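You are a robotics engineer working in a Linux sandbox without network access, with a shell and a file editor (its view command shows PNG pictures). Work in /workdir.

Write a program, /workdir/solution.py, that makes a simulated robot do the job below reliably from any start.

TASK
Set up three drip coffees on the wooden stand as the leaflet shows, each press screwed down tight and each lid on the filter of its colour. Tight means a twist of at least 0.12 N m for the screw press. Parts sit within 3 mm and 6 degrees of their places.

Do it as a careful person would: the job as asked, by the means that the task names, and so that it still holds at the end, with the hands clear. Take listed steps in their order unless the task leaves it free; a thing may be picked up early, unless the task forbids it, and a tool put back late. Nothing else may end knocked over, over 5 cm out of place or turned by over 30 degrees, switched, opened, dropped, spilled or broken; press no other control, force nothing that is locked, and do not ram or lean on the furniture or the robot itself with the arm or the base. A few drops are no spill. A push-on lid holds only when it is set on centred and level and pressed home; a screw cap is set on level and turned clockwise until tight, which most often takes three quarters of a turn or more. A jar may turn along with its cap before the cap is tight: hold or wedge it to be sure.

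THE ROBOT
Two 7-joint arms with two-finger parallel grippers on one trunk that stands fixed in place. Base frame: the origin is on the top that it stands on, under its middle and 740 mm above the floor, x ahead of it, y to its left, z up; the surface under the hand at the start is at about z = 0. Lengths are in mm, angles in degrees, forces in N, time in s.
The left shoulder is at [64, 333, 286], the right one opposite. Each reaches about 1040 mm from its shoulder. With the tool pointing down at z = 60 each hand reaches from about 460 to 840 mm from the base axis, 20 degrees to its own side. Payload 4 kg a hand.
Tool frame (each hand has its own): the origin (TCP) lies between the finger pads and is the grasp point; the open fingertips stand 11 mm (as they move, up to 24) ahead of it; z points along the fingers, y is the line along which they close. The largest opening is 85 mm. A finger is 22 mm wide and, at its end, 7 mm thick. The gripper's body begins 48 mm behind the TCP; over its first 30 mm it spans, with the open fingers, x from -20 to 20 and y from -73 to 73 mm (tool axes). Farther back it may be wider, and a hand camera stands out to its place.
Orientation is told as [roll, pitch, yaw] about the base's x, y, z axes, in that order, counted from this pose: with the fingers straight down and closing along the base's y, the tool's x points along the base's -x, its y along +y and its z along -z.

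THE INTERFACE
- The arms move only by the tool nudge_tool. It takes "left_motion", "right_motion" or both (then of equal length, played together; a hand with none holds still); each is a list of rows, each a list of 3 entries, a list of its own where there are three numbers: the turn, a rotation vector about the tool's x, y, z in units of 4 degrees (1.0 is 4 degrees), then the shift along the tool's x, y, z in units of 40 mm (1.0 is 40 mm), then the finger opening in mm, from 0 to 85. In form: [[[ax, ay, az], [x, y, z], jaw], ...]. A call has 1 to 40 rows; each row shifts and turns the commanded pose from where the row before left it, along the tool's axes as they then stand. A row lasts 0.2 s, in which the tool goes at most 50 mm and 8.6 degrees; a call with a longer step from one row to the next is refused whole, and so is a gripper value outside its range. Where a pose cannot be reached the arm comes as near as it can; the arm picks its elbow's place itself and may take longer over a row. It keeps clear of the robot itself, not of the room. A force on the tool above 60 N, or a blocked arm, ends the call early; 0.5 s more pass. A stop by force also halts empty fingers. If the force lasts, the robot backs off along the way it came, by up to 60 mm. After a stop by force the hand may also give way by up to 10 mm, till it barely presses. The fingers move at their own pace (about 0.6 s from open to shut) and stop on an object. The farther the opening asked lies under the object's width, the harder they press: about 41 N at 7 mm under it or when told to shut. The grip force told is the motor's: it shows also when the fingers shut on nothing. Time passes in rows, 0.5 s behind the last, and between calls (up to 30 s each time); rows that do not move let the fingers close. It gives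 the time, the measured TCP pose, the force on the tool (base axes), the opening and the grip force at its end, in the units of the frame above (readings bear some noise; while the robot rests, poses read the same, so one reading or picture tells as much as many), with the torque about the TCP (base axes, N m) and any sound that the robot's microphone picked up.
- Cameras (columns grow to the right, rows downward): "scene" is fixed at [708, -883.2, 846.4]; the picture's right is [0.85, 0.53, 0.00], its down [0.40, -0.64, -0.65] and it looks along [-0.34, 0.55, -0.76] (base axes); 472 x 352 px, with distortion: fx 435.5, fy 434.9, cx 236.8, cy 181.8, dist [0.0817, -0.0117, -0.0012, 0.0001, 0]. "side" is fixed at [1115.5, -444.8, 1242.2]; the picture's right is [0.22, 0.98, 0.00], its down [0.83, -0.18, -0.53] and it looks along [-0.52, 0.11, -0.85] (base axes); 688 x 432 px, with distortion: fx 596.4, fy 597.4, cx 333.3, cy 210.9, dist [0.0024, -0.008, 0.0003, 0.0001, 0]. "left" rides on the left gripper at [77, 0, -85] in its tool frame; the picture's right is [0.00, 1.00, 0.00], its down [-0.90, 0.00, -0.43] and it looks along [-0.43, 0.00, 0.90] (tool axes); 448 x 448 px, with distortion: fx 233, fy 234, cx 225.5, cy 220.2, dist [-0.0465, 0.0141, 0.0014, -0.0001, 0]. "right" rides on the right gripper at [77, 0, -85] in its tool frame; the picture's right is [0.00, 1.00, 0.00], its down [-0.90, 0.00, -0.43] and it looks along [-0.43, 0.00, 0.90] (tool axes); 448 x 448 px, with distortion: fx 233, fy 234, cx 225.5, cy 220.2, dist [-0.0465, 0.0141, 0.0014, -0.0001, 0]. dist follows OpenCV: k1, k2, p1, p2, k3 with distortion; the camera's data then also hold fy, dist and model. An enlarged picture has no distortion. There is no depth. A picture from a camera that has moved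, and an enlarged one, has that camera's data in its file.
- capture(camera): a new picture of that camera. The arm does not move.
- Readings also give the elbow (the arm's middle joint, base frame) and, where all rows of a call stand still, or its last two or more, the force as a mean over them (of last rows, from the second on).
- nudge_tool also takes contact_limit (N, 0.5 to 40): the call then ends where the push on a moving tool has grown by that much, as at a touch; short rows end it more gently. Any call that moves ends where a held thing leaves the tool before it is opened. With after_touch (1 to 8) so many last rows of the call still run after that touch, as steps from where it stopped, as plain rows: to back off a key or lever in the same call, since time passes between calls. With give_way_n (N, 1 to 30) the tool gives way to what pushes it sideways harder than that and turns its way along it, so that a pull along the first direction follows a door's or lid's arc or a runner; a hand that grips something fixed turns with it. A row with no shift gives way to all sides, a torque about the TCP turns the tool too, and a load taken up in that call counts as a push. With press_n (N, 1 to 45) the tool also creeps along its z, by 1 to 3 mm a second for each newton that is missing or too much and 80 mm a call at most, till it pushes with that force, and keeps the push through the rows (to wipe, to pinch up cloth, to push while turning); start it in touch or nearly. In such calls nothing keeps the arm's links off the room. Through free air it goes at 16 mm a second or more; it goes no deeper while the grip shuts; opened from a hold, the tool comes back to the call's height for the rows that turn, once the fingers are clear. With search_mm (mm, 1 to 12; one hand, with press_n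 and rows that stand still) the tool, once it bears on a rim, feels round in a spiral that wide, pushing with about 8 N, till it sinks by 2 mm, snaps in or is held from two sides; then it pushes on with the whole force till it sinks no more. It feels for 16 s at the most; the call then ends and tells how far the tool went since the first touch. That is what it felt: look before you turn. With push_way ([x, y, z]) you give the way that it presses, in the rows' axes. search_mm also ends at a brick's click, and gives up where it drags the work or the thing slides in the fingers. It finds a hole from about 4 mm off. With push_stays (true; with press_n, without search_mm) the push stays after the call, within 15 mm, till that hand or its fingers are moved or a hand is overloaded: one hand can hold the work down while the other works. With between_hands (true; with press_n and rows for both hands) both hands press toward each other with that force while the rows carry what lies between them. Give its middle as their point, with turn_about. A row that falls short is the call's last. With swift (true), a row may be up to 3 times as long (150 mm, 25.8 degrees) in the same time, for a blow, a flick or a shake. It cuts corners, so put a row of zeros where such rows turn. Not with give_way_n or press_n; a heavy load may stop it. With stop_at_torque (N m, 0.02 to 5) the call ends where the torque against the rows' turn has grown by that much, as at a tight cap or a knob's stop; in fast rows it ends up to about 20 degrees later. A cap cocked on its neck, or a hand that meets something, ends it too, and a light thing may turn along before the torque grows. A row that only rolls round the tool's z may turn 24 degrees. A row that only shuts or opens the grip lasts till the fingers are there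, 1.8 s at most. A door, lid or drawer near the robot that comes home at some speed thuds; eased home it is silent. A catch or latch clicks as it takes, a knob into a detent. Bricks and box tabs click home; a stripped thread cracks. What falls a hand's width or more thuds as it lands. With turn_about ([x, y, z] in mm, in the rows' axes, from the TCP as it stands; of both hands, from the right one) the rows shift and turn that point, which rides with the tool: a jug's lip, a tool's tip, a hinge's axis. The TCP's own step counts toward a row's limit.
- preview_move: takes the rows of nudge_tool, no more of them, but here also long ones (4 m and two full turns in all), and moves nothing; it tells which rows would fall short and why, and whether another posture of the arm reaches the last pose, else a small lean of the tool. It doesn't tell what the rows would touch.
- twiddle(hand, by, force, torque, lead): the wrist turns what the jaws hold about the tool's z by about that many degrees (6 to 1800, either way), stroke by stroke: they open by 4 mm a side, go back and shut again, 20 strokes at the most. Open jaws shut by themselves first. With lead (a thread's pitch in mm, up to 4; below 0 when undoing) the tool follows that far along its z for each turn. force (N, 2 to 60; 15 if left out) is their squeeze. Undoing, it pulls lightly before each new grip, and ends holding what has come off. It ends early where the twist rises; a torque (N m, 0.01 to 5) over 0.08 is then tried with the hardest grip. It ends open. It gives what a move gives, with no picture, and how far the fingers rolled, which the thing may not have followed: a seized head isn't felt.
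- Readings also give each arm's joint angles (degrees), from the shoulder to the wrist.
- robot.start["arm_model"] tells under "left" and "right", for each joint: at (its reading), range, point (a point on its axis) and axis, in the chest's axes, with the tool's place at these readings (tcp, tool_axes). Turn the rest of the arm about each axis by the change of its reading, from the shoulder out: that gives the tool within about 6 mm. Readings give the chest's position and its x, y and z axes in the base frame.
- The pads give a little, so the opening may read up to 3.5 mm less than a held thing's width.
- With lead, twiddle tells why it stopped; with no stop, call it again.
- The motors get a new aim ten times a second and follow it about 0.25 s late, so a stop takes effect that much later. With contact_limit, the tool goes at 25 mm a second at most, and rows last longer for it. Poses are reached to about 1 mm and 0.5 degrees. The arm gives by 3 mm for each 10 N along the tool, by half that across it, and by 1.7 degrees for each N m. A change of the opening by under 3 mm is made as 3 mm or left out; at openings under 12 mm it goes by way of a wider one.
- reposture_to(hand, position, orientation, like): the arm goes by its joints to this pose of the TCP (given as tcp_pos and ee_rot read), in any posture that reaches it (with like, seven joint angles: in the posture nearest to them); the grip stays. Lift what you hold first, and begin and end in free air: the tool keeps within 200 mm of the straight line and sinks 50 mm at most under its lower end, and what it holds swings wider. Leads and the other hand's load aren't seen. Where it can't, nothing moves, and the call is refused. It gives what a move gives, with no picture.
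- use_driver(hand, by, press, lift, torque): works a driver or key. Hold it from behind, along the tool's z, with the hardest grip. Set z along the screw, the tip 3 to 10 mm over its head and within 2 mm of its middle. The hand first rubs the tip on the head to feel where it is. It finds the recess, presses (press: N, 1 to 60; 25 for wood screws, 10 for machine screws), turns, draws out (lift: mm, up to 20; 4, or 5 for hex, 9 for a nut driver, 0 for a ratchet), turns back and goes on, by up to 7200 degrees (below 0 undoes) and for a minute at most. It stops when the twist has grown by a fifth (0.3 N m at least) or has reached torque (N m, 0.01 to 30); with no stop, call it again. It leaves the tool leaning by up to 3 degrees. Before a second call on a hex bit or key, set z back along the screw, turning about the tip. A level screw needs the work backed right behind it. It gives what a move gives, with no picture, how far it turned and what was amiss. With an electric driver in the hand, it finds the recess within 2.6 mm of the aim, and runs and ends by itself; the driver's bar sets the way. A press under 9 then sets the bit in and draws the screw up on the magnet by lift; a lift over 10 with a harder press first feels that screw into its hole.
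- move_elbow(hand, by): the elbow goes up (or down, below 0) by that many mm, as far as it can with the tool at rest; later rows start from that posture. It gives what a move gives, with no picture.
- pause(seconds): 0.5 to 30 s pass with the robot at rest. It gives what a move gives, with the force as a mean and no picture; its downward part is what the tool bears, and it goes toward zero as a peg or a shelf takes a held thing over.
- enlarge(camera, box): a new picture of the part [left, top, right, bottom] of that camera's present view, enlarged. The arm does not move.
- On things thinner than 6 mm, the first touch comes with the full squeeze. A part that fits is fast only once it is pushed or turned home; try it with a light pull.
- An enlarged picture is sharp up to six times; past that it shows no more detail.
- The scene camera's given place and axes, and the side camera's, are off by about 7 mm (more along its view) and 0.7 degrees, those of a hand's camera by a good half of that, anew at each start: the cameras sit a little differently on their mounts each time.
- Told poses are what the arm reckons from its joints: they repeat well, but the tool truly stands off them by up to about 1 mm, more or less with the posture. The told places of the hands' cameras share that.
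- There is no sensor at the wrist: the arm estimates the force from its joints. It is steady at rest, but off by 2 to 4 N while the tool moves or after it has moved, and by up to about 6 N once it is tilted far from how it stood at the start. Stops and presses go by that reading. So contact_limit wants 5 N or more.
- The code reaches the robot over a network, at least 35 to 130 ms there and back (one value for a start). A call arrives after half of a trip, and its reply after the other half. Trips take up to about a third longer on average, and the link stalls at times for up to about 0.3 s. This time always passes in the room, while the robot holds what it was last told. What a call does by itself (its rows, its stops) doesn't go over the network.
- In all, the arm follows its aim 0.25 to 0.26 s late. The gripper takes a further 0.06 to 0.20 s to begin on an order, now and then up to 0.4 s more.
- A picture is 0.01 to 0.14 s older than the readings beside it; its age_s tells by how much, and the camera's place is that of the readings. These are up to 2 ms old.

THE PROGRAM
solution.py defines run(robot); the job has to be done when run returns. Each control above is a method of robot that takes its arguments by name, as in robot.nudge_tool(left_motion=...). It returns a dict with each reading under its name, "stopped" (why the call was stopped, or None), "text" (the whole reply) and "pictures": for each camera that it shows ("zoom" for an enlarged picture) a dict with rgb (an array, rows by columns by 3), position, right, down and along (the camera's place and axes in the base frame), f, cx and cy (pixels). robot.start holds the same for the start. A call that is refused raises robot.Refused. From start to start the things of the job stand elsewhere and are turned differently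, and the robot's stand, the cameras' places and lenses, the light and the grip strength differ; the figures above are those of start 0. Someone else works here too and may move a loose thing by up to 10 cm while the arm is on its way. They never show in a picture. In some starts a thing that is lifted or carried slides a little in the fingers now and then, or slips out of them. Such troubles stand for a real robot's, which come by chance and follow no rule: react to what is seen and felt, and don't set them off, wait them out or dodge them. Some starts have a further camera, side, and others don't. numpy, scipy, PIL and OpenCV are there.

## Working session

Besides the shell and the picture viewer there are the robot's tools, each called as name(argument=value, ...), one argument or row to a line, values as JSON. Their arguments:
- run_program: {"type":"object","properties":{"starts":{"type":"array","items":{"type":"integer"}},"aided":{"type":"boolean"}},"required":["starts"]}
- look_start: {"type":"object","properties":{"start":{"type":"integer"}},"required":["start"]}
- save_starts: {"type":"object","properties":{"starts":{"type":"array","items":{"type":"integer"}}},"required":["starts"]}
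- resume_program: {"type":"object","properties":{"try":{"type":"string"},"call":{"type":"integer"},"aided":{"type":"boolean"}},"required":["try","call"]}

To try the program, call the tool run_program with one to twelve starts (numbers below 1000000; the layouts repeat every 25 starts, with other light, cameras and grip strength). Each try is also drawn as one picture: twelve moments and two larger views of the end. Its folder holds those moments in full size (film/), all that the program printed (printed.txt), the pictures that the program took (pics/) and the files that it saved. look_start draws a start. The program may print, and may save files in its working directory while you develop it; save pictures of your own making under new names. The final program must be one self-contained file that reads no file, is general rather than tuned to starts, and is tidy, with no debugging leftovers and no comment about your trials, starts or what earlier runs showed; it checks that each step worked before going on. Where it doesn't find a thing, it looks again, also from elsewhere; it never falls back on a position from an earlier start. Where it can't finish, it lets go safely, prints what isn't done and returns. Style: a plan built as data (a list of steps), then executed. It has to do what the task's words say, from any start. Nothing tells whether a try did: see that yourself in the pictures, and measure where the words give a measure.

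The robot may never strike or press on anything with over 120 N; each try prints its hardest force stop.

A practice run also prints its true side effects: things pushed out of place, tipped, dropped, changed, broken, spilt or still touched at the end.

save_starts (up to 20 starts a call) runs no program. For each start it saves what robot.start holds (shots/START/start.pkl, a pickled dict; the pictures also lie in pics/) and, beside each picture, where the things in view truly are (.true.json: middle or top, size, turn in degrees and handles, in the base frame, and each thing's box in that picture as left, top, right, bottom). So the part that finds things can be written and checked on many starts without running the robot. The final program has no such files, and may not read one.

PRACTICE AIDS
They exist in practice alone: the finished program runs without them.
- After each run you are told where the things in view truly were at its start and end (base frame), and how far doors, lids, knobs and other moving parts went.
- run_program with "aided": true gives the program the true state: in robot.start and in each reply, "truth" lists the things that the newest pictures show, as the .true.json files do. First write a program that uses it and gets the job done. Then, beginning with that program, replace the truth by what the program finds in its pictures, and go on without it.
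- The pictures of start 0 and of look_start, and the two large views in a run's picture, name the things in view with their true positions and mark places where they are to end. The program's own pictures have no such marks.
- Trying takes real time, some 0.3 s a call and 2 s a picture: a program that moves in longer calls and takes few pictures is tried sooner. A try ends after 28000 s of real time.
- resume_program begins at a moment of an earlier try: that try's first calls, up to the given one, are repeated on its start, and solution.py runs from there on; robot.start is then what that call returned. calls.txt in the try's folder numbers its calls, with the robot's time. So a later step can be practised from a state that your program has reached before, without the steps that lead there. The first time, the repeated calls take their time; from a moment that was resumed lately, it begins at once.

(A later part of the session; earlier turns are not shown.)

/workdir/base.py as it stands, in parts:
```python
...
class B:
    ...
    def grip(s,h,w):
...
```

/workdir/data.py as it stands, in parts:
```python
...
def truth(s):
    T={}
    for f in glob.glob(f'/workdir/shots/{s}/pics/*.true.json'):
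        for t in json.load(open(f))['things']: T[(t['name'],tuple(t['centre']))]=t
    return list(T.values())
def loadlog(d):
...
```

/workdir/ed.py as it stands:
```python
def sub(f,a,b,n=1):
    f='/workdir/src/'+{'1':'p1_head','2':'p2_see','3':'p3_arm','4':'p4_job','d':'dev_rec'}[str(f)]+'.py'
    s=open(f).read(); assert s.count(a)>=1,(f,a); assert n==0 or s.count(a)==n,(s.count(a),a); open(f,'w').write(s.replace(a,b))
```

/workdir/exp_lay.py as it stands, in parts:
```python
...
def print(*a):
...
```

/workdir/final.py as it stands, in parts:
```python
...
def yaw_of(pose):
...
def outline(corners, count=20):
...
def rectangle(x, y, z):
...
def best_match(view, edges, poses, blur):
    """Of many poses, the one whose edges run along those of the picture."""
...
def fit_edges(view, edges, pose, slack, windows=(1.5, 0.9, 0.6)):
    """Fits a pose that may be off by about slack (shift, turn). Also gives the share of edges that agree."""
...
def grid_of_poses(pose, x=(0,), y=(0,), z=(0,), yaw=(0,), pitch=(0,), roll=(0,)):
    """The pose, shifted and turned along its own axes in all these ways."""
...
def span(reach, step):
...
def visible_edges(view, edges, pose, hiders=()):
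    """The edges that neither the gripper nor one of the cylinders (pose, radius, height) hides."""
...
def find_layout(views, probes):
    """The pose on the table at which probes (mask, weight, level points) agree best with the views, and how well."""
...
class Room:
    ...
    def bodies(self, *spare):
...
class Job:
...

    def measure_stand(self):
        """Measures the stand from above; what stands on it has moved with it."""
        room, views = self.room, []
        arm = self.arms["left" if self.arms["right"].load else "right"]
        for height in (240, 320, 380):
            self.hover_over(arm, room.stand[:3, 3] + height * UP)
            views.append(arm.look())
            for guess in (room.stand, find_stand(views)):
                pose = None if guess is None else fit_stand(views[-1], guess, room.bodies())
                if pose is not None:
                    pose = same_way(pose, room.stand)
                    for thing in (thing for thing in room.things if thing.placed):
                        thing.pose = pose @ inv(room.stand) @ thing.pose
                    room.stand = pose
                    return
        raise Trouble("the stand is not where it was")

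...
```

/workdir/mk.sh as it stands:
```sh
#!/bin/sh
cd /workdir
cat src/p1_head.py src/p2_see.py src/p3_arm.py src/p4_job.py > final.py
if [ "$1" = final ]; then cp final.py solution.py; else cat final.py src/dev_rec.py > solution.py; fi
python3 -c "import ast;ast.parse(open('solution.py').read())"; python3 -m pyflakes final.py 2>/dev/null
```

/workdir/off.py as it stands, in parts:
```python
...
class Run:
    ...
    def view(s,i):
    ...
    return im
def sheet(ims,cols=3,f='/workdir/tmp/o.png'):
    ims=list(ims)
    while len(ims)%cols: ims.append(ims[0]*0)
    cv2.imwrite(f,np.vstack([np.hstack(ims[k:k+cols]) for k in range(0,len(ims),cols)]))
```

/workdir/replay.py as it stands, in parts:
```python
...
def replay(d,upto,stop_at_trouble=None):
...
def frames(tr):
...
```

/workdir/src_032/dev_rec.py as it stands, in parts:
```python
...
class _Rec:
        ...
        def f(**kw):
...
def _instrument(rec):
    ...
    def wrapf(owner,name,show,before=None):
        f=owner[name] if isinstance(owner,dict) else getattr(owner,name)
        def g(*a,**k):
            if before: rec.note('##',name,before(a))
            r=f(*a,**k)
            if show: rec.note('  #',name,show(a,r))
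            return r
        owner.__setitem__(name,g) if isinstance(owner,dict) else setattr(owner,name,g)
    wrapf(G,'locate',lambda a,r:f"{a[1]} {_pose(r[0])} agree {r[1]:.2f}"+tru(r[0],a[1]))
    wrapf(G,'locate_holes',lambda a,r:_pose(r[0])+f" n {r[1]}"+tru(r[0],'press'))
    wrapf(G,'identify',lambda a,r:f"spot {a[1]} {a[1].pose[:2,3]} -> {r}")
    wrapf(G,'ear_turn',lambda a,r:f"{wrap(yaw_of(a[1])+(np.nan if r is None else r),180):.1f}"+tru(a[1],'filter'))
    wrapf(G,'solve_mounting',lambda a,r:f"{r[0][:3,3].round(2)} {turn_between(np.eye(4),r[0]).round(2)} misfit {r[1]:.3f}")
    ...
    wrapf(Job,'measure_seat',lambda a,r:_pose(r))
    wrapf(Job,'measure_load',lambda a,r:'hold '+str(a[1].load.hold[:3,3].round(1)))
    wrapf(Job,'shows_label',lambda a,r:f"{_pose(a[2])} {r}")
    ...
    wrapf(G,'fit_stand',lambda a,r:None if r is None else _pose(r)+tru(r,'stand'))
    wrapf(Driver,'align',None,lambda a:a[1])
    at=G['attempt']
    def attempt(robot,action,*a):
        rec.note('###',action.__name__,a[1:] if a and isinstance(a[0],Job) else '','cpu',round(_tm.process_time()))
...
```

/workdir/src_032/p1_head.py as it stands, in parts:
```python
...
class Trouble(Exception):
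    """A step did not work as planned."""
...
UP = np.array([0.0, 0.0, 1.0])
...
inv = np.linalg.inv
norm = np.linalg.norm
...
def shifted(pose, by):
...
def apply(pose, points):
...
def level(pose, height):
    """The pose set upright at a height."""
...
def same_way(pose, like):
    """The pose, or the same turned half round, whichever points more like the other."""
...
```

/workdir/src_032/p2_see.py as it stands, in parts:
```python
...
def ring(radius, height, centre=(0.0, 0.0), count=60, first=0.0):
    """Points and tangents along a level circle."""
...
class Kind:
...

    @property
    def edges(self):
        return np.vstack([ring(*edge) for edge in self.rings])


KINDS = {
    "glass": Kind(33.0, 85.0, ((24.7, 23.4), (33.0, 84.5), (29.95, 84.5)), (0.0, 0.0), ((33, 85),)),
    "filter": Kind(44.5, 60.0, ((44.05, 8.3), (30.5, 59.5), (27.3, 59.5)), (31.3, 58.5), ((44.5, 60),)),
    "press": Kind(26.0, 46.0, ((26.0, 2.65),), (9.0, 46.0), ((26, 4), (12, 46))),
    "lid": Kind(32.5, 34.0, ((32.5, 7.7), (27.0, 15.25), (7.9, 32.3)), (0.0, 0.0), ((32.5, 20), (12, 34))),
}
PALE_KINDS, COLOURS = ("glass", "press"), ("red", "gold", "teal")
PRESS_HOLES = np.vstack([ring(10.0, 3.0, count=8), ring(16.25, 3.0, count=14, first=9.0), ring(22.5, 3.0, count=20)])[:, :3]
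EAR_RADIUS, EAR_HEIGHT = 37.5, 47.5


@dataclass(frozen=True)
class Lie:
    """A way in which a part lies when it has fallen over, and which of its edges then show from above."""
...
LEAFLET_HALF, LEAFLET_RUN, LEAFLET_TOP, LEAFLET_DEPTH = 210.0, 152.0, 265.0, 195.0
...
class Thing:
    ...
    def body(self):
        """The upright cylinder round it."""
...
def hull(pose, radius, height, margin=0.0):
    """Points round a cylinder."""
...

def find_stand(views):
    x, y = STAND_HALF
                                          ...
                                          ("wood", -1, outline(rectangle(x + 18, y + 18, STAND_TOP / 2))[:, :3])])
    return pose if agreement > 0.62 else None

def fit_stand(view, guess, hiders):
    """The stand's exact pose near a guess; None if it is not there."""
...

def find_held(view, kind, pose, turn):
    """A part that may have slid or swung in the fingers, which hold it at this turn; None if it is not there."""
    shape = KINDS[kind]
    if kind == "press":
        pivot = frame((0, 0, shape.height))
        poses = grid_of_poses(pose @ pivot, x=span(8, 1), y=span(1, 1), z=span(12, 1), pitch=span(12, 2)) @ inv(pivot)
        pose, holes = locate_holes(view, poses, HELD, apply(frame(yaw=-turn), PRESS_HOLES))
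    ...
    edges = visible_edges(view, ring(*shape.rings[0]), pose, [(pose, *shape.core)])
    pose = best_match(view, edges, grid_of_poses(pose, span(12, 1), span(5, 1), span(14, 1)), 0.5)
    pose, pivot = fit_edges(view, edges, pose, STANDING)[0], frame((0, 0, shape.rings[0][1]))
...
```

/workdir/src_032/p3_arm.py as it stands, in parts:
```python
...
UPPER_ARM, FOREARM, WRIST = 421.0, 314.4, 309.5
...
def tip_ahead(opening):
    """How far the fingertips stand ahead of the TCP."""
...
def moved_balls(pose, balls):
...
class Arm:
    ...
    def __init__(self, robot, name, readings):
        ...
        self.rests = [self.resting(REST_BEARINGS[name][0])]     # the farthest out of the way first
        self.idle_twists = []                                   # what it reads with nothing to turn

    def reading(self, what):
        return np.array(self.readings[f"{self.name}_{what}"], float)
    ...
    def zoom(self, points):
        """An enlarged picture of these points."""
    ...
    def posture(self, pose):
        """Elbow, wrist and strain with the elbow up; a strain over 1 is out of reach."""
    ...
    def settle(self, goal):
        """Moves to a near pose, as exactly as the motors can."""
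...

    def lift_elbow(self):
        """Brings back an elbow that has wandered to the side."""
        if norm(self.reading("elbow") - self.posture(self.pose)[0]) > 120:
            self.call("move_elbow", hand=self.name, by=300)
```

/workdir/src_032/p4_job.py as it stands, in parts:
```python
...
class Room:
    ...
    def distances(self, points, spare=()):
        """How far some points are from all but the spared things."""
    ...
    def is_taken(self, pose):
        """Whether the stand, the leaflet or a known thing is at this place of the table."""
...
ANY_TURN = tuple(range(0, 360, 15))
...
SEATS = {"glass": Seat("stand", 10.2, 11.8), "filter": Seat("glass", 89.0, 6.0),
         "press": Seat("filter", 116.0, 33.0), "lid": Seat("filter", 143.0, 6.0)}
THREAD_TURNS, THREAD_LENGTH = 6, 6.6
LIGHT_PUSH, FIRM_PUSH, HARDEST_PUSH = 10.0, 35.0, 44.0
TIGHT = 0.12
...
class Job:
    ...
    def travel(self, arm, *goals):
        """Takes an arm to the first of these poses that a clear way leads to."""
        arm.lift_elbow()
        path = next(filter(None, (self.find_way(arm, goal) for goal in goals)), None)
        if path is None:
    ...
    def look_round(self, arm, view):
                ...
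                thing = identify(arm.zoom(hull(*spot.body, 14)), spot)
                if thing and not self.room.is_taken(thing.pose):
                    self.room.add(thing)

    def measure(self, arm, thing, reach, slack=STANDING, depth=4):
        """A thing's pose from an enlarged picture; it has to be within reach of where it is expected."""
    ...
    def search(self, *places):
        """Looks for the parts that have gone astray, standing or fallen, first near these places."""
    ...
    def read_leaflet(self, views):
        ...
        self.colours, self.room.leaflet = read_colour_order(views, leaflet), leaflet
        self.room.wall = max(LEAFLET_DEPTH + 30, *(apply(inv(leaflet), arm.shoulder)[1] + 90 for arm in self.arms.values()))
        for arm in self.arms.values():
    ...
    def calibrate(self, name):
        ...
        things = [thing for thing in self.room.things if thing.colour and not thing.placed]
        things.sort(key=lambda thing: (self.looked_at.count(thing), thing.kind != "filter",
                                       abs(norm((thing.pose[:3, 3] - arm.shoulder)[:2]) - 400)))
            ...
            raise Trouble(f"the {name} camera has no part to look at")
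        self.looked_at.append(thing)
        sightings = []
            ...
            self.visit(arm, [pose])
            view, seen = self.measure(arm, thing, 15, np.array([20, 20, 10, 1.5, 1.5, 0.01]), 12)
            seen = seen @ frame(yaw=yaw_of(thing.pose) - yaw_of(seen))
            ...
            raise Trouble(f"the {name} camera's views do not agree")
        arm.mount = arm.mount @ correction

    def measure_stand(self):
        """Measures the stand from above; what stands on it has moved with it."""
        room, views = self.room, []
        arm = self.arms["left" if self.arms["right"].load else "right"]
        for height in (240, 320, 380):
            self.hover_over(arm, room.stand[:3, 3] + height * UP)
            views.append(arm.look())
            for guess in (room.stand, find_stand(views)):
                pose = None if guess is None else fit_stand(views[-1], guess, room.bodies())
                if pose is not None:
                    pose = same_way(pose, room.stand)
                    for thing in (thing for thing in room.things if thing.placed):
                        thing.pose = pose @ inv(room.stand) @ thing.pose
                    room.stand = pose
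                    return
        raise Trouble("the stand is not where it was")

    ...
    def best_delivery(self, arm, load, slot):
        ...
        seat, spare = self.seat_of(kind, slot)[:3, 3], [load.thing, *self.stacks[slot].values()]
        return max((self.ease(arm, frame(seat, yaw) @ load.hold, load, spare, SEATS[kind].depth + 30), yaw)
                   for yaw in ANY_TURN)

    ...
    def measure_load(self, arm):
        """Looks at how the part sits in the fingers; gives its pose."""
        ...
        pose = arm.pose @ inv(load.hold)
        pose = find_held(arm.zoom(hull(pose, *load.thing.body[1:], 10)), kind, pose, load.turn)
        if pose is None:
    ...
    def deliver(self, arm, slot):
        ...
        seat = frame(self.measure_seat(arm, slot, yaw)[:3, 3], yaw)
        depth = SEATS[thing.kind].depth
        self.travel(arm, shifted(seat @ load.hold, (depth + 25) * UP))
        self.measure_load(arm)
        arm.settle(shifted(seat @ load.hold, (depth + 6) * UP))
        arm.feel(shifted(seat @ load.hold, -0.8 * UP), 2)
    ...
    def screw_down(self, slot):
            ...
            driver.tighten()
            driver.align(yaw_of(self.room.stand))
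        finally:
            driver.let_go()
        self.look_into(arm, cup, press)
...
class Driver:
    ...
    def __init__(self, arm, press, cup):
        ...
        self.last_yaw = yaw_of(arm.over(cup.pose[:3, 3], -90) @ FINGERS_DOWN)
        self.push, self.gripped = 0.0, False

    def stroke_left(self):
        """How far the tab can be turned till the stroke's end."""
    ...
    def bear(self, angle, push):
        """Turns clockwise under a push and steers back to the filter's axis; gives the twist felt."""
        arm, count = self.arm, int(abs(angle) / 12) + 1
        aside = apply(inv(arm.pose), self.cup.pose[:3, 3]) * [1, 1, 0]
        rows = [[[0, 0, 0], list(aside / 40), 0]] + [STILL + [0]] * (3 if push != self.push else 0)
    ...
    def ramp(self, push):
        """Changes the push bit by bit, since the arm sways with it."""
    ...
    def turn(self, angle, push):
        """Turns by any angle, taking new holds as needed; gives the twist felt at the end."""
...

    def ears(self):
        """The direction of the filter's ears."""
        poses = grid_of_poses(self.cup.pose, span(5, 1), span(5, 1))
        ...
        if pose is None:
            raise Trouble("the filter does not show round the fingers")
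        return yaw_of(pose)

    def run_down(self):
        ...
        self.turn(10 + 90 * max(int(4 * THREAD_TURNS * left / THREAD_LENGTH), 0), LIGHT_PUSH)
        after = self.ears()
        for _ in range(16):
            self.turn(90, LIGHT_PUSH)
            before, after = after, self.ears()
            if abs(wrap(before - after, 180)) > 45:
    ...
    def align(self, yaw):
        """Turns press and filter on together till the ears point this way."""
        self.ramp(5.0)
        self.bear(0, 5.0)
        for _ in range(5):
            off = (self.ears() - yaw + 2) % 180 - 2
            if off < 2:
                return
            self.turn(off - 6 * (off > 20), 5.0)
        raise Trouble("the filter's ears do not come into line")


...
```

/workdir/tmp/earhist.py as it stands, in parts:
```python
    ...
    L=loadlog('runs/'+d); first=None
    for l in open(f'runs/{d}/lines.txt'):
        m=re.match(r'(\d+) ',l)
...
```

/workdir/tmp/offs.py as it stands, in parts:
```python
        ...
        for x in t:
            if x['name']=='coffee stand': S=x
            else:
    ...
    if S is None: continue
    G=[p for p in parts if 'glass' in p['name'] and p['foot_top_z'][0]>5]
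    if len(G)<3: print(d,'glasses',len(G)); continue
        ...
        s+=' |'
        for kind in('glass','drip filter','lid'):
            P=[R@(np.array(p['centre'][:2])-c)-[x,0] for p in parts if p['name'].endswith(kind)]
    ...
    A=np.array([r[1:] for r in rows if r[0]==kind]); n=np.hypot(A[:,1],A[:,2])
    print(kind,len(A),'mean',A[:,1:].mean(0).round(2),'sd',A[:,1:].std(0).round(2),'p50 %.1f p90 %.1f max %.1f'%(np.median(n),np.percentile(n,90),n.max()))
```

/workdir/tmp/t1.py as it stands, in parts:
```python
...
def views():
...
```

```bash
cd /workdir && cat > tmp/offs2.py <<'E'
import sys,re; sys.path.insert(0,'/workdir')
import numpy as np
from data import *
out={}
for d in sys.argv[1:]:
    L=loadlog('runs/'+d); n=0; marks={}
    for l in open(f'runs/{d}/lines.txt'):
        m=re.match(r'(\d+) ',l)
        if m: n=int(m[1])
        m=re.match(r"### set_in_place \('(\w+)', 0\)",l)
        if m and m[1] not in marks: marks[m[1]]=n
    marks['end']=len(L)
    S=None; parts=[]; s=d[4:]
    for i,(nm,k,r) in enumerate(L+[('',{}, {})]):
        for x in r.get('truth') or []:
            if x['name']=='coffee stand': S=x
            else: parts=[p for p in parts if not(p['name']==x['name'] and (x['name'][:4] in('red ','gold','teal') or np.hypot(*np.subtract(p['centre'][:2],x['centre'][:2]))<20))]+[x]
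        for key in('filter','press','lid','end'):
            if marks.get(key)==i and S:
                c=np.array(S['centre'][:2]); yaw=np.radians(S['yaw']); u=np.array([np.cos(yaw),np.sin(yaw)]); R=np.array([u,[-u[1],u[0]]])
                s+=f" || {c.astype(int)}{S['yaw']:.0f}"
                for x in(-115,0,115):
                    for kind in('glass','drip filter','lid'):
                        P=[R@(np.array(p['centre'][:2])-c)-[x,0] for p in parts if p['name'].endswith(kind) and p['foot_top_z'][0]>5]
                        P=[p for p in P if np.hypot(*p)<20]
                        if P:
                            out.setdefault((key,kind),[]).append(P[-1])
                            if kind=='glass': s+=f" {P[-1][0]:+.0f},{P[-1][1]:+.0f}"
    print(s)
for k,v in out.items():
    A=np.array(v); n=np.hypot(*A.T); print('before',k,len(A),'mean',A.mean(0).round(2),'sd',A.std(0).round(2),'p50 %.1f p90 %.1f max %.1f'%(np.median(n),np.percentile(n,90),n.max()))
E
python3 tmp/offs2.py $(cd runs; ls -d 032_* 031_*)
```

```text
start100 || [ 367 -190]-49 +0,+0 -1,+1 +0,+2 || [ 367 -190]-49 +0,+0 -1,+1 +0,+2 || [ 367 -189]-49 +0,+0 -0,+1 +1,+1 || [ 367 -189]-49 +0,+0 -0,+1 -0,-2
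start102 || [ 360 -206]-45 -0,+1 -1,+1 +1,-0 || [ 360 -206]-45 -0,+1 -1,+1 +1,-0 || [ 360 -205]-45 +0,+1 +0,+0 -0,-0
start103 || [ 289 -135]-45 +0,+1 +1,+1 +0,+2 || [ 289 -135]-45 +0,+1 +1,+1 +0,+2 || [ 290 -134]-45 -1,+1 -1,+0 -1,+1 || [ 290 -134]-45 -1,+1 -1,+0 -1,+1
start104 || [ 289 -206]-45 +0,+0 -1,+1 +1,+1 || [ 289 -206]-45 +0,+0 -1,+1 +1,+1 || [ 289 -205]-45 +1,+1 +0,+0 +0,-1 || [ 289 -205]-45 +1,+1 +0,+0 +0,-1
start105 || [ 428 -214]53 -1,+1 -1,+1 -1,+1 || [ 428 -214]53 -1,+1 -1,+1 -1,+1 || [ 428 -214]53 +0,-0 +1,-1 -0,+0 || [ 428 -214]53 +0,-0 +1,-1 -0,+0
start106 || [ 372 -203]-47 -1,+0 -1,+1 -0,-0 || [ 372 -203]-47 -0,+1 -1,+1 -0,-0 || [ 371 -202]-48 +1,-1 -1,+2 -0,+3 || [ 371 -202]-48 +1,-1 -1,+2 -0,+3
start107 || [ 358 -192]-48 +0,-0 +0,+0 +0,+1 || [ 358 -192]-48 +0,-0 +0,+0 +0,+1 || [ 358 -192]-48 +1,+0 +0,+0 +0,+3 || [ 358 -192]-48 +1,+0 +0,+0 +0,+3
start108 || [ 302 -123]-45 +0,+1 +0,+0 +0,+1 || [ 302 -123]-45 +0,+1 +0,+0 +0,+1 || [ 303 -122]-45 +0,+1 +0,+0 -0,-1 || [ 303 -122]-45 +0,+1 +0,+0 -0,-1
start109 || [ 297 -211]-44 +1,-0 +0,+1 -0,+1 || [ 297 -211]-44 +1,-0 +0,+1 -0,+1 || [ 292 -211]-46 +0,-1 +0,+0 +0,+1 || [ 292 -211]-46 +0,-1 +0,+0 +0,+1
start111 || [ 360 -206]-45 -0,+1 +0,+0 +1,+1 || [ 360 -206]-45 -0,+1 +0,+0 +1,+1 || [ 360 -206]-45 +1,+1 +1,+1 +1,-0 || [ 360 -206]-45 +1,+1 +1,+1 +1,-0
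start51 || [ 339 -184]-46 -0,+2 +0,+0 +1,-1 || [ 339 -184]-46 -0,+2 +1,+1 +1,-1 || [ 339 -184]-47 +1,-0 +1,+1 +0,+2 || [ 339 -184]-47 +1,-0 +1,+1 +0,+2
start62 || [ 376 -210]-49 -1,-0 +1,+1 +1,+1 || [ 376 -210]-49 -1,-0 +1,+1 +1,+1 || [ 376 -210]-49 -2,-0 -0,+3 -0,-0 || [ 376 -210]-49 -1,+0 -0,+3 -0,-0
start102 || [ 360 -206]-45 -1,+0 +0,+0 +0,+1 || [ 360 -206]-45 -1,+0 +0,+0 +0,+1 || [ 360 -205]-45 +0,+3 +1,-0 +1,-0 || [ 360 -205]-45 +0,+3 +1,-0 +1,-0
start109 || [ 297 -211]-44 -0,-0 -1,+1 +1,+1 || [ 297 -211]-44 -0,-0 -1,+1 +1,+1 || [ 298 -211]-44 -1,+1 -1,-1 -0,-1 || [ 298 -211]-44 -1,+1 -1,-1 -0,-1
start125 || [ 367 -190]-49 +0,+0 +0,+0 -0,+1 || [ 367 -190]-49 +0,+0 +0,+0 -0,+1 || [ 368 -190]-49 -1,+2 -1,+2 -0,-0 || [ 368 -190]-49 -1,+2 -1,+2 -0,-0
start126 || [ 339 -184]-46 -0,+0 +0,+0 +0,-0 || [ 339 -184]-46 -0,+0 +0,+0 +0,-0 || [ 339 -184]-47 -0,-0 -0,+1 +0,+2 || [ 339 -184]-47 -0,-0 -0,+1 +0,+2
start127 || [ 360 -206]-45 -0,+1 -1,+1 +0,+1 || [ 360 -206]-45 -0,+1 -1,+1 +0,+1 || [ 360 -206]-45 +0,+0 +1,+1 +1,+1 || [ 360 -206]-45 +0,+0 +1,+1 +1,+1
start128 || [ 289 -135]-45 -0,+1 -1,+1 +0,+1 || [ 330 -103]-43 -0,+2 +0,+3 -0,+0 || [ 331 -102]-43 -2,+1 -1,+1 -1,-0 || [ 331 -102]-43 -2,+1 -1,+1 -1,-0
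start129 || [ 289 -206]-45 +0,+1 +0,+1 +0,+1 || [ 289 -206]-45 +0,+1 +0,+1 +0,+1 || [ 290 -205]-45 +1,+1 +1,+2 +1,-0 || [ 290 -205]-45 +1,+1 +1,+2 +1,-0
start130 || [ 428 -214]53 +0,-0 +0,+0 -1,+1 || [ 428 -214]53 +0,-0 +0,+0 -1,+1 || [ 429 -214]53 +0,-0 +0,+0 -2,-0 || [ 429 -214]53 +0,-0 +0,+0 -2,-0
start131 || [ 372 -203]-47 -2,+1 +0,+0 -1,-1 || [ 372 -203]-47 -2,+1 +0,+0 -1,-1 || [ 372 -202]-47 -1,+0 +1,-1 -1,-2 || [ 372 -202]-47 -1,+0 +1,-1 -1,-2
start132 || [ 358 -193]-48 -0,+0 +1,+1 -0,+2 || [ 358 -193]-48 -0,+0 +1,+1 -0,+2 || [ 358 -192]-48 +0,+1 +1,+1 +0,+1 || [ 358 -192]-48 +0,+1 +1,+1 +0,+1
start135 || [ 363 -179]-44
start137 || [ 376 -211]-49 -1,-0 +0,+0 -0,+1 || [ 376 -211]-49 -1,-0 +0,+0 -0,+1 || [ 376 -210]-49 +0,-1 +2,-1 -0,+1 || [ 376 -210]-49 +0,-1 +2,-1 -0,+1
before ('filter', 'glass') 69 mean [-0.04  0.56] sd [0.58 0.62] p50 1.0 p90 1.6 max 2.1
before ('press', 'glass') 69 mean [-0.02  0.62] sd [0.57 0.69] p50 1.0 p90 1.7 max 2.8
before ('press', 'drip filter') 69 mean [0.   0.79] sd [0.61 0.87] p50 1.0 p90 2.1 max 3.2
before ('lid', 'glass') 66 mean [0.02 0.46] sd [0.87 1.12] p50 1.2 p90 2.2 max 3.2
before ('lid', 'drip filter') 66 mean [0.13 0.3 ] sd [1.07 1.12] p50 1.4 p90 2.3 max 2.7
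before ('end', 'glass') 69 mean [0.01 0.43] sd [0.82 1.13] p50 1.2 p90 2.2 max 3.2
before ('end', 'drip filter') 69 mean [0.13 0.26] sd [1.03 1.1 ] p50 1.4 p90 2.2 max 2.7
before ('end', 'lid') 66 mean [0.34 0.55] sd [1.22 1.27] p50 1.8 p90 2.6 max 3.7
```

```bash
cd /workdir && grep -n "### screw_down" runs/032_start125/lines.txt | head; cat > tmp/offs3.py <<'E'
import sys,re; sys.path.insert(0,'/workdir')
import numpy as np
from data import *
d=sys.argv[1]; slot=int(sys.argv[2])
L=loadlog('runs/'+d); n=0; on=False
for l in open(f'runs/{d}/lines.txt'):
    m=re.match(r'(\d+) ',l)
    if m: n=int(m[1])
    if l.startswith('### '): on=l.startswith(f'### screw_down ({slot},)')
    if not on: continue
    if l.startswith('##'): print(l.strip()[:50])
    elif 'locate filter' in l:
        T=L[n][2]['truth']; f=np.array([float(v) for v in re.search(r'\[(.*?)\]',l)[1].split(',')])
        print(n,'   SEEN',f[:2],[(t['name'][-6:],t['centre'][:2],t['tilt']) for t in T if (np.hypot(*(t['centre'][:2]-f[:2]))<20 or 'stand' in t['name']) and 'press' not in t['name']])
    elif m and 'press_n' in l:
        r=L[n][2]; print(f"{n}:{L[n][1]['press_n']:.0f}N {r['right_tcp_pos'][0]},{r['right_tcp_pos'][1]} F{r['right_ft_force'][0]:.0f},{r['right_ft_force'][1]:.0f}",end=' | ')
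E
python3 tmp/offs3.py 032_start125 1;  python3 tmp/offs3.py 032_start102 0
```

```text
399:### screw_down (0,) cpu 51
583:### screw_down (1,) cpu 57
815:### screw_down (2,) cpu 74
### screw_down (1,) cpu 57
458    SEEN [ 367.4 -189.8] [(' stand', [367.0, -190.0], 0), ('filter', [367.0, -190.0], 0), (' glass', [367.0, -189.0], 0)]
464:10N 368.6,-189.1 F2,-0 | 465:10N 368.6,-189.3 F0,2 | 470:10N 368.5,-189.3 F-0,-1 | 471:10N 368.1,-189.9 F1,0 | 476:10N 368.6,-189.0 F-1,1 | 477:10N 368.1,-189.8 F1,1 | 482:10N 368.4,-189.5 F-1,0 | 483:10N 367.0,-190.0 F0,0 | 488:10N 367.1,-188.8 F-1,4 | 489:10N 368.9,-189.2 F-2,3 | 494:10N 367.6,-188.7 F2,-1 | 495:10N 368.4,-189.4 F-1,0 | 500:10N 368.1,-188.4 F0,-0 | 501:10N 367.6,-190.2 F-0,1 | 506:10N 367.6,-189.4 F2,0 | 507:10N 367.8,-189.1 F2,-0 | 512:10N 367.9,-189.4 F0,1 | 513:10N 368.0,-189.3 F0,-1 | 518:10N 367.5,-188.6 F-1,0 | 519:10N 368.5,-189.3 F0,1 | 524:10N 367.8,-188.8 F1,0 | 525:10N 368.9,-188.9 F-1,1 | 530:10N 368.6,-189.3 F-1,0 | 531:10N 367.7,-189.2 F2,0 | 532    SEEN [ 367.5 -189.7] [(' stand', [367.0, -190.0], 0), ('filter', [367.0, -190.0], 0), (' glass', [368.0, -189.0], 0)]
533:10N 367.3,-190.0 F1,0 | 538:10N 367.7,-189.6 F-2,-1 | 539    SEEN [ 367.5 -189.2] [(' stand', [367.0, -190.0], 0), ('filter', [368.0, -189.0], 0), (' glass', [368.0, -189.0], 0)]
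540:10N 367.8,-188.9 F-0,-1 | 541    SEEN [ 368.1 -188.8] [(' stand', [367.0, -190.0], 0), ('filter', [368.0, -189.0], 0), (' glass', [368.0, -189.0], 0)]
542:10N 367.5,-189.4 F1,0 | 547:10N 367.9,-189.6 F1,-0 | 548    SEEN [ 368.1 -190. ] [(' stand', [367.0, -190.0], 0), ('filter', [368.0, -190.0], 0), (' glass', [368.0, -189.0], 0)]
## tighten 0.002
549:18N 368.0,-189.5 F0,-1 | 550:27N 367.7,-189.1 F1,-3 | 551:35N 367.4,-188.8 F2,-4 | 552:35N 366.9,-188.7 F2,0 | 553:35N 367.1,-189.2 F2,0 | 554:35N 366.9,-189.3 F3,3 | 555:35N 367.3,-189.7 F3,1 | 556:35N 367.1,-190.2 F2,3 | 557:35N 366.7,-190.2 F3,1 | 558:35N 366.8,-190.1 F4,0 | 559:35N 366.8,-190.4 F3,2 | 560:35N 366.6,-190.2 F4,1 | 561:35N 366.6,-190.2 F2,1 | 562:35N 366.6,-190.2 F3,1 | 563:35N 366.5,-190.3 F1,-1 | 564:35N 366.7,-189.9 F3,0 | 565:35N 366.5,-189.8 F1,0 | 566:35N 366.6,-190.2 F4,-1 | 567:35N 366.8,-189.4 F2,0 | 568:35N 366.6,-189.7 F1,-0 | ## align -49.25736636624535
569:28N 366.6,-190.0 F3,1 | 570:20N 366.5,-190.2 F4,2 | 571:12N 366.1,-190.4 F4,2 | 572:5N 365.7,-190.8 F2,2 | 573:5N 366.2,-190.4 F2,-0 | 574    SEEN [ 366.  -190.2] [(' stand', [367.0, -190.0], 0), ('filter', [366.0, -190.0], 0), (' glass', [367.0, -190.0], 0)]
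575:5N 366.5,-190.2 F1,1 | 580:5N 368.1,-188.2 F-0,-1 | 581:5N 368.2,-189.6 F-0,2 | 582    SEEN [ 368.4 -189.3] [(' stand', [367.0, -190.0], 0), ('filter', [369.0, -189.0], 0), (' glass', [368.0, -188.0], 0)]
583:5N 367.9,-190.1 F1,3 | 584    SEEN [ 368.2 -189.8] [(' stand', [367.0, -190.0], 0), ('filter', [368.0, -190.0], 1), (' glass', [368.0, -189.0], 1)]
589    SEEN [ 368.4 -187.9] [(' stand', [367.0, -190.0], 0), ('filter', [368.0, -188.0], 0), (' glass', [368.0, -188.0], 0)]
### screw_down (0,) cpu 53
272    SEEN [ 279.3 -124.4] [(' stand', [360.0, -206.0], 0), ('filter', [279.0, -124.0], 0), (' glass', [278.0, -124.0], 0)]
278:10N 279.6,-123.2 F-1,3 | 283:10N 279.0,-123.5 F-1,0 | 284:10N 279.8,-122.8 F-3,2 | 289:10N 280.6,-123.9 F0,2 | 290:10N 279.1,-124.6 F1,1 | 295:10N 279.2,-123.3 F-0,-3 | 296:10N 279.8,-123.7 F-2,4 | 301:10N 279.2,-123.6 F-2,3 | 302:10N 279.9,-124.2 F-0,2 | 307:10N 279.5,-123.1 F-1,3 | 308:10N 279.9,-124.7 F-0,2 | 313:10N 280.7,-122.8 F-1,2 | 314:10N 279.3,-124.1 F-0,3 | 319:10N 279.5,-123.5 F-0,1 | 320:10N 279.8,-123.9 F1,2 | 325:10N 279.5,-123.4 F-1,-0 | 326:10N 279.8,-124.5 F-2,4 | 331:10N 279.5,-124.0 F3,2 | 332:10N 279.5,-124.2 F0,2 | 337:10N 280.6,-123.4 F2,-0 | 338:10N 280.0,-125.1 F-1,3 | 343:10N 280.8,-123.9 F1,-0 | 344:10N 279.4,-125.3 F0,3 | 349:10N 279.6,-123.7 F-1,2 | 350:10N 279.7,-123.5 F-1,3 | 355:10N 279.0,-123.5 F1,0 | 356    SEEN [ 279.  -123.4] [(' stand', [360.0, -205.0], 0), ('filter', [279.0, -124.0], 0), (' glass', [279.0, -124.0], 0)]
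357:10N 279.4,-123.5 F0,1 | 358    SEEN [ 279.4 -123.6] [(' stand', [360.0, -205.0], 0), ('filter', [279.0, -123.0], 0), (' glass', [279.0, -124.0], 0)]
## tighten -0.039
359:18N 279.5,-123.7 F-1,2 | 360:27N 279.5,-123.7 F-0,2 | 361:35N 279.9,-123.6 F-1,1 | 362:35N 279.6,-124.2 F-2,5 | 363:35N 279.4,-124.2 F-2,5 | 364:35N 278.3,-125.0 F1,4 | 365:35N 278.7,-124.2 F-1,4 | 366:35N 278.9,-124.3 F0,4 | 367:35N 279.0,-125.1 F1,4 | 368:35N 278.8,-124.6 F2,4 | 369:35N 278.8,-124.6 F3,2 | 370:27N 278.5,-124.8 F4,3 | 371:18N 278.1,-125.4 F5,4 | 372:10N 278.0,-125.5 F5,4 | 377:9N 279.5,-124.3 F1,0 | 378:18N 278.9,-123.9 F2,-2 | 379:26N 279.0,-123.4 F2,-3 | 380:35N 279.1,-123.4 F1,-2 | 381:35N 278.5,-123.6 F-0,-0 | 382:35N 278.1,-123.8 F1,2 | 383:35N 278.9,-123.8 F-1,3 | 384:35N 279.0,-124.5 F-2,3 | 385:35N 279.5,-124.6 F-1,2 | 386:35N 279.2,-125.1 F0,3 | 387:35N 279.4,-124.5 F-1,1 | 388:35N 279.2,-124.8 F-1,2 | 389:35N 279.2,-125.0 F-0,1 | ## align -45.264227224132966
390:28N 279.1,-124.9 F0,2 | 391:20N 279.1,-125.9 F0,4 | 392:12N 278.9,-126.0 F1,4 | 393:5N 277.9,-127.2 F2,3 | 394:5N 278.7,-126.5 F-0,-1 | 395    SEEN [ 278.8 -126. ] [(' stand', [360.0, -206.0], 0), ('filter', [279.0, -126.0], 0), (' glass', [279.0, -125.0], 0)]
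396:5N 279.9,-123.9 F-0,4 | 397    SEEN [ 280.5 -123.7] [(' stand', [360.0, -206.0], 0), ('filter', [281.0, -124.0], 0), (' glass', [280.0, -123.0], 0)]
398:5N 279.9,-123.7 F-1,3 | 399    SEEN [ 280.5 -123.6] [(' stand', [360.0, -206.0], 0), ('filter', [281.0, -124.0], 0), (' glass', [280.0, -123.0], 0)]
404    SEEN [ 280.3 -123.3] [(' stand', [360.0, -206.0], 0), ('filter', [281.0, -123.0], 0), (' glass', [280.0, -123.0], 0)]
```

```bash
cd /workdir && cat > tmp/bias.py <<'E'
import sys,re; sys.path.insert(0,'/workdir')
import numpy as np
from data import *
out={}
def add(k,v): out.setdefault(k,[]).append(v)
for d in sys.argv[1:]:
    L=loadlog('runs/'+d); n=0; step=None; prev=''; lines=open(f'runs/{d}/lines.txt').read().split('\n'); seat=None
    for j,l in enumerate(lines):
        m=re.match(r'(\d+) ',l)
        if m: n=int(m[1])
        m=re.match(r"### set_in_place \('(\w+)', (\d)\)",l)
        if m: step=(m[1],int(m[2])); seat=None
        elif l.startswith('### '): step=None
        if not step: continue
        v=lambda s:np.array([float(x) for x in re.search(r'\[(.*?)\]',s)[1].split(',')])[:2]
        if '# measure_seat' in l:
            seat=v(l)
            if step[0]=='glass':
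                S=[t for t in L[n][2]['truth'] if 'stand' in t['name']]
                if S:
                    S=S[0]; yaw=np.radians(S['yaw']); u=np.array([np.cos(yaw),np.sin(yaw)])
                    e=min((seat-np.array(S['centre'][:2])-x*u for x in(-115,0,115)),key=np.linalg.norm); add(('hollow',step[1]),e); add(('hollow','all'),e)
            elif 'TRUE' in lines[j-1] or 'TRUE' in lines[j-2]:
                t=lines[j-1] if 'TRUE' in lines[j-1] else lines[j-2]; add(('seat for',step[0]),seat-v(t.split('TRUE')[1]))
        if '# locate' in l and 'TRUE' in l and seat is not None and step[0] in l.replace('locate_holes','press'):
            k='held' if 'measure_load' in lines[j+1] else 'seated'
            T=v(l.split('TRUE')[1]); add((k+' seen-true',step[0]),v(l)-T)
            if k=='seated': add(('seated seen-aim',step[0]),v(l)-seat); add(('seated true-aim',step[0]),T-seat)
for k,v in sorted(out.items(),key=str):
    A=np.array(v); A=A[np.hypot(*A.T)<5]; print(k,len(A),'mean',A.mean(0).round(2),'sd',A.std(0).round(2))
E
python3 tmp/bias.py $(cd runs; ls -d 032_* 031_* | grep -v "t130\|t105")
```

```text
('held seen-true', 'filter') 63 mean [-0.09  0.12] sd [0.47 0.42]
('held seen-true', 'glass') 63 mean [-0.    0.19] sd [0.48 0.51]
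('held seen-true', 'lid') 60 mean [0.02 0.17] sd [0.42 0.41]
('held seen-true', 'press') 63 mean [0.11 0.05] sd [0.51 0.48]
('hollow', 'all') 64 mean [0.26 0.49] sd [0.47 0.61]
('hollow', 0) 21 mean [0.22 0.55] sd [0.48 0.59]
('hollow', 1) 21 mean [0.15 0.5 ] sd [0.38 0.63]
('hollow', 2) 22 mean [0.42 0.43] sd [0.49 0.59]
('seat for', 'filter') 64 mean [0.   0.08] sd [0.58 0.49]
('seat for', 'lid') 61 mean [0.11 0.14] sd [0.43 0.39]
('seat for', 'press') 61 mean [-0.08  0.17] sd [0.48 0.48]
('seated seen-aim', 'filter') 64 mean [0.17 0.12] sd [0.41 0.44]
('seated seen-aim', 'glass') 63 mean [0.12 0.02] sd [0.4  0.38]
('seated seen-aim', 'lid') 64 mean [0.23 0.02] sd [0.4  0.33]
('seated seen-aim', 'press') 61 mean [ 0.1  -0.04] sd [0.37 0.36]
('seated seen-true', 'filter') 64 mean [0.   0.06] sd [0.57 0.65]
('seated seen-true', 'glass') 63 mean [-0.03  0.14] sd [0.4  0.43]
('seated seen-true', 'lid') 64 mean [-0.02  0.11] sd [0.44 0.45]
('seated seen-true', 'press') 61 mean [-0.04 -0.  ] sd [0.44 0.43]
('seated true-aim', 'filter') 64 mean [0.17 0.06] sd [0.6 0.6]
('seated true-aim', 'glass') 63 mean [ 0.15 -0.11] sd [0.6  0.58]
('seated true-aim', 'lid') 64 mean [ 0.25 -0.09] sd [0.58 0.53]
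('seated true-aim', 'press') 61 mean [ 0.14 -0.04] sd [0.54 0.57]
```

```bash
cd /workdir && cat > tmp/st128.py <<'E'
import sys; sys.path.insert(0,'/workdir')
import final as F, numpy as np
from replay import *
job,tr=replay('032_start128',400,'stand is not where')
fr=frames(tr)['measure_stand']; views=fr['views']; room=job.room
print('old',room.stand[:2,3],F.yaw_of(room.stand))
x,y=F.STAND_HALF
for k in(1,2,3):
    p,a=F.find_layout(views[:k],[("wood", 1, F.outline(F.rectangle(x - 8, y - 8, 22))[:, :3]),("wood", -1, F.outline(F.rectangle(x + 18, y + 18, 11))[:, :3])])
    print(k,p[:2,3],F.yaw_of(p),round(a,2))
    for hid in(room.bodies(),[]):
        e=F.visible_edges(views[k-1],F.STAND_EDGES,p,hid)
        rough=F.best_match(views[k-1], e[::2], F.grid_of_poses(p, F.span(20, 2), F.span(20, 2), yaw=F.span(6, 1)), 1.2)
        q,ag=F.fit_edges(views[k-1], e, rough, np.array([20, 20, 0.5, 0.1, 0.1, 5]), (4, 2.5, 2.5))
        print('   ',len(e),q[:2,3].round(1),round(F.yaw_of(q),1),round(ag,2))
import cv2
cv2.imwrite('tmp/o.png',np.hstack([(v.masks['wood']*255).astype(np.uint8) for v in views]))
E
python3 tmp/st128.py; grep -n "fit_stand" runs/032_start128/lines.txt
```

```text
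set filter 2 in place: the gold filter does not show in the fingers
set filter 2 in place: the glass is not where it was
stopped at 211 trouble
old [ 289.88994245 -132.7047018 ] -45.031758638284316
1 [ 336. -104.] 141.0 0.44
    216 [ 330.1 -102.6] 136.8 0.68
    380 [ 330.5 -102.5] 136.8 0.61
2 [ 336. -104.] 138.0 0.53
    229 [ 330. -103.] 136.7 0.65
    380 [ 330.7 -102.7] 136.8 0.6
3 [ 336. -104.] 138.0 0.57
    230 [ 330.5 -103.4] 136.4 0.58
    380 [ 330.9 -103.2] 136.6 0.56
122:  # fit_stand [289.9,-132.7,0.0] yaw 135 tilt 0.0 TRUE [289.0, -135.0] z0.0 yaw -45.0 tilt 0
280:  # fit_stand None
283:  # fit_stand None
286:  # fit_stand None
305:  # fit_stand None
308:  # fit_stand None
311:  # fit_stand None
312:  # fit_stand [331.2,-97.4,0.0] yaw 136 tilt 0.0 TRUE [331.0, -103.0] z0.0 yaw -43.0 tilt 0
```

View /workdir/tmp/o.png

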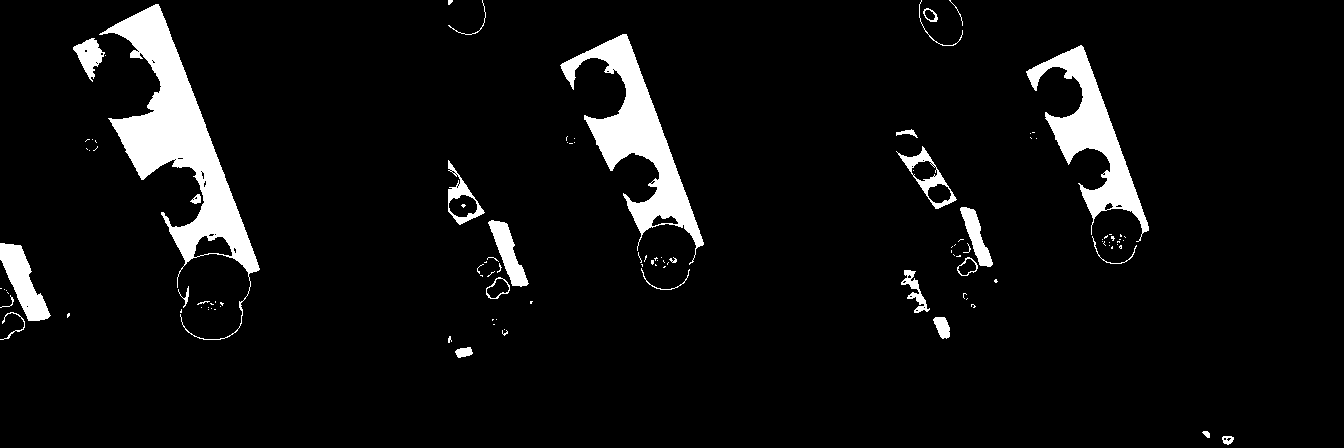

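```bash
cd /workdir && cat > tmp/e1.py <<'E'
import sys; sys.path.insert(0,'/workdir')
from ed import sub
# A: calibration
sub(4,'''        things.sort(key=lambda thing: (self.looked_at.count(thing), thing.kind''','''        things.sort(key=lambda thing: (self.looked_at.count(str(thing)), thing.kind''')
sub(4,'self.looked_at.append(thing)','self.looked_at.append(str(thing))')
sub(4,'self.measure(arm, thing, 15, np.array([20, 20, 10, 1.5, 1.5, 0.01]), 12)','self.measure(arm, thing, 26, np.array([20, 20, 10, 1.5, 1.5, 0.01]), 14)')
sub(4,'''        arm.mount = arm.mount @ correction
''','''        arm.mount = arm.mount @ correction
        for thing, camera in arm.spotted:
            thing.pose = level(camera @ correction @ inv(camera) @ thing.pose, 0)
''')
sub(4,'''                if thing and not self.room.is_taken(thing.pose):
                    self.room.add(thing)
''','''                if thing and not self.room.is_taken(thing.pose):
                    self.room.add(thing)
                    arm.spotted.append((thing, view.pose))
''')
sub(3,'''        self.idle_twists = []                                   # what it reads with nothing to turn
''','''        self.idle_twists = []                                   # what it reads with nothing to turn
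        self.spotted = []                                       # things, with where its camera was
''')
# B: wall
sub(4,'max(LEAFLET_DEPTH + 30,','max(LEAFLET_DEPTH + 10,')
sub(3,'''    def lift_elbow(self):
        """Brings back an elbow that has wandered to the side."""
        if norm(self.reading("elbow") - self.posture(self.pose)[0]) > 120:''','''    def lift_elbow(self, leeway):
        """Brings back an elbow that has wandered to the side."""
        if norm(self.reading("elbow") - self.posture(self.pose)[0]) > leeway:''')
sub(4,'''        arm.lift_elbow()
''','''        arm.lift_elbow(min(self.room.distances(arm.shoulder[None] + UPPER_ARM * UP)[0] / 4, 120))
''')
# C: slides
sub(4,'''    @property
    def balls(self):
        shape = KINDS[self.thing.kind]
        rims = [ring(shape.radius - 10, level, count=12)[:, :3] for level in (10, shape.height / 2, shape.height - 10)]
        return moved_balls(inv(self.hold), np.c_[np.vstack(rims), np.full(36, 12.0)])
''','''    @property
    def slack(self):
        """How far an upright part can slide down before it leaves the fingers."""
        tips = apply(self.hold, (0, 0, tip_ahead(self.grip.width)))
        return 0.0 if self.thing.fallen else max(KINDS[self.thing.kind].height - tips[2], 0.0)

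    @property
    def hover(self):
        """The height over its seat at which the part is clear, however far it has slid."""
        return SEATS[self.thing.kind].depth + max(self.slack + 12, 24)

    @property
    def balls(self):
        shape = KINDS[self.thing.kind]
        heights = np.linspace(min(22 - self.slack, 10), shape.height - 10, 4)
        rims = np.vstack([ring(shape.radius - 10, height, count=12)[:, :3] for height in heights])
        return moved_balls(inv(self.hold), np.c_[rims, np.full(len(rims), 12.0)])
''')
sub(4,'''load, spare, SEATS[kind].depth + 30), yaw)
                   for yaw in ANY_TURN)''','''load, spare, load.hover), yaw) for yaw in ANY_TURN)''')
sub(4,'''        depth = SEATS[thing.kind].depth
        self.travel(arm, shifted(seat @ load.hold, (depth + 25) * UP))
        self.measure_load(arm)
        arm.settle(shifted(seat @ load.hold, (depth + 6) * UP))''','''        self.travel(arm, shifted(seat @ load.hold, load.hover * UP))
        self.measure_load(arm)
        arm.settle(shifted(seat @ load.hold, (SEATS[thing.kind].depth + 6) * UP))''')
sub(4,'''        pose = find_held(arm.zoom(hull(pose, *load.thing.body[1:], 10)), kind, pose, load.turn)''','''        view = arm.zoom(hull(shifted(pose, -load.slack * UP), KINDS[kind].radius, KINDS[kind].height + load.slack, 10))
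        pose = find_held(view, kind, pose, load.turn, load.slack)''')
sub(2,'''def find_held(view, kind, pose, turn):
    """A part that may have slid or swung in the fingers, which hold it at this turn; None if it is not there."""
    shape = KINDS[kind]
''','''def find_held(view, kind, pose, turn, slack):
    """A part that is held at this turn and may have swung, or slid by up to slack; None if it is not there."""
    shape, slides = KINDS[kind], np.arange(-max(round(slack), 12), 13)
''')
sub(2,'y=span(1, 1), z=span(12, 1), pitch=span(12, 2))','y=span(1, 1), z=slides, pitch=span(12, 2))')
sub(2,'span(12, 1), span(5, 1), span(14, 1)), 0.5)','span(12, 1), span(5, 1), slides), 0.5)')
# stand that has been moved
sub(2,'def find_stand(views):','def find_stand(views, least=0.62):')
sub(2,'return pose if agreement > 0.62 else None','return pose if agreement > least else None')
sub(4,'''            for guess in (room.stand, find_stand(views)):
                pose = None if guess is None else fit_stand(views[-1], guess, room.bodies())
                if pose is not None:
                    pose = same_way(pose, room.stand)
                    for thing in (thing for thing in room.things if thing.placed):
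                        thing.pose = pose @ inv(room.stand) @ thing.pose
                    room.stand = pose
                    return
''','''            for guess in (same_way(find_stand(views, -1), room.stand), room.stand):
                carried = [(guess @ inv(room.stand) @ thing.pose, *thing.body[1:]) for thing in placed]
                pose = fit_stand(views[-1], guess, carried + room.bodies(*placed))
                if pose is not None:
                    for thing in placed:
                        thing.pose = pose @ inv(room.stand) @ thing.pose
                    room.stand = pose
                    return
''')
sub(4,'''        room, views = self.room, []
        arm = self.arms["left" if''','''        room, views = self.room, []
        placed = [thing for thing in room.things if thing.placed]
        arm = self.arms["left" if''')
# D: centring
sub(4,'''            driver.align(yaw_of(self.room.stand))
''','''            driver.align(yaw_of(self.room.stand))
            driver.centre()
''')
sub(4,'''        self.push, self.gripped = 0.0, False

''','''        self.axis, self.push, self.gripped = cup.pose[:3, 3], 0.0, False

''')
sub(4,'aside = apply(inv(arm.pose), self.cup.pose[:3, 3]) * [1, 1, 0]','aside = arm.pose[:3, :3].T @ ((self.axis - arm.pose[:3, 3]) * [1, 1, 0]) * [1, 1, 0]')
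sub(4,'''    def ears(self):
        """The direction of the filter's ears."""''','''    def see_filter(self):
        """The filter's pose, with its x axis along the ears."""''')
sub(4,'''            raise Trouble("the filter does not show round the fingers")
        return yaw_of(pose)''','''            raise Trouble("the filter does not show round the fingers")
        return pose''')
sub(4,'''        after = self.ears()
''','''        after = yaw_of(self.see_filter())
''')
sub(4,'before, after = after, self.ears()','before, after = after, yaw_of(self.see_filter())')
sub(4,'''        """Turns press and filter on together till the ears point this way."""
        self.ramp(5.0)
        self.bear(0, 5.0)
        for _ in range(5):
            off = (self.ears() - yaw + 2) % 180 - 2
            if off < 2:
                return
            self.turn(off - 6 * (off > 20), 5.0)
        raise Trouble("the filter's ears do not come into line")
''','''        """Turns press and filter on together till the ears point this way; the push keeps the glass steady."""
        for _ in range(5):
            off = (yaw_of(self.see_filter()) - yaw + 2) % 180 - 2
            if off < 2:
                return
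            self.turn(off - 6 * (off > 20), FIRM_PUSH)
        raise Trouble("the filter's ears do not come into line")

    def centre(self):
        """Eases the push and slides the filter back to where it stood."""
        self.ramp(FAINT_PUSH)
        for _ in range(4):
            self.bear(0, FAINT_PUSH)
            off = (self.cup.pose - self.see_filter())[:3, 3]
            if norm(off[:2]) < 0.7:
                return
            self.axis = self.arm.pose[:3, 3] + np.clip(off, -1.5, 1.5)
''')
sub(4,'LIGHT_PUSH, FIRM_PUSH, HARDEST_PUSH = 10.0, 35.0, 44.0','FAINT_PUSH, LIGHT_PUSH, FIRM_PUSH, HARDEST_PUSH = 5.0, 10.0, 35.0, 44.0')
sub('d',"    wrapf(Driver,'align',None,lambda a:a[1])\n","    wrapf(Driver,'align',None,lambda a:a[1])\n    wrapf(Driver,'centre',None,lambda a:a[0].cup.pose[:2,3].round(1))\n")
E
python3 tmp/e1.py && ./mk.sh && cat off.py | head -50
```

```text
(no output)
```

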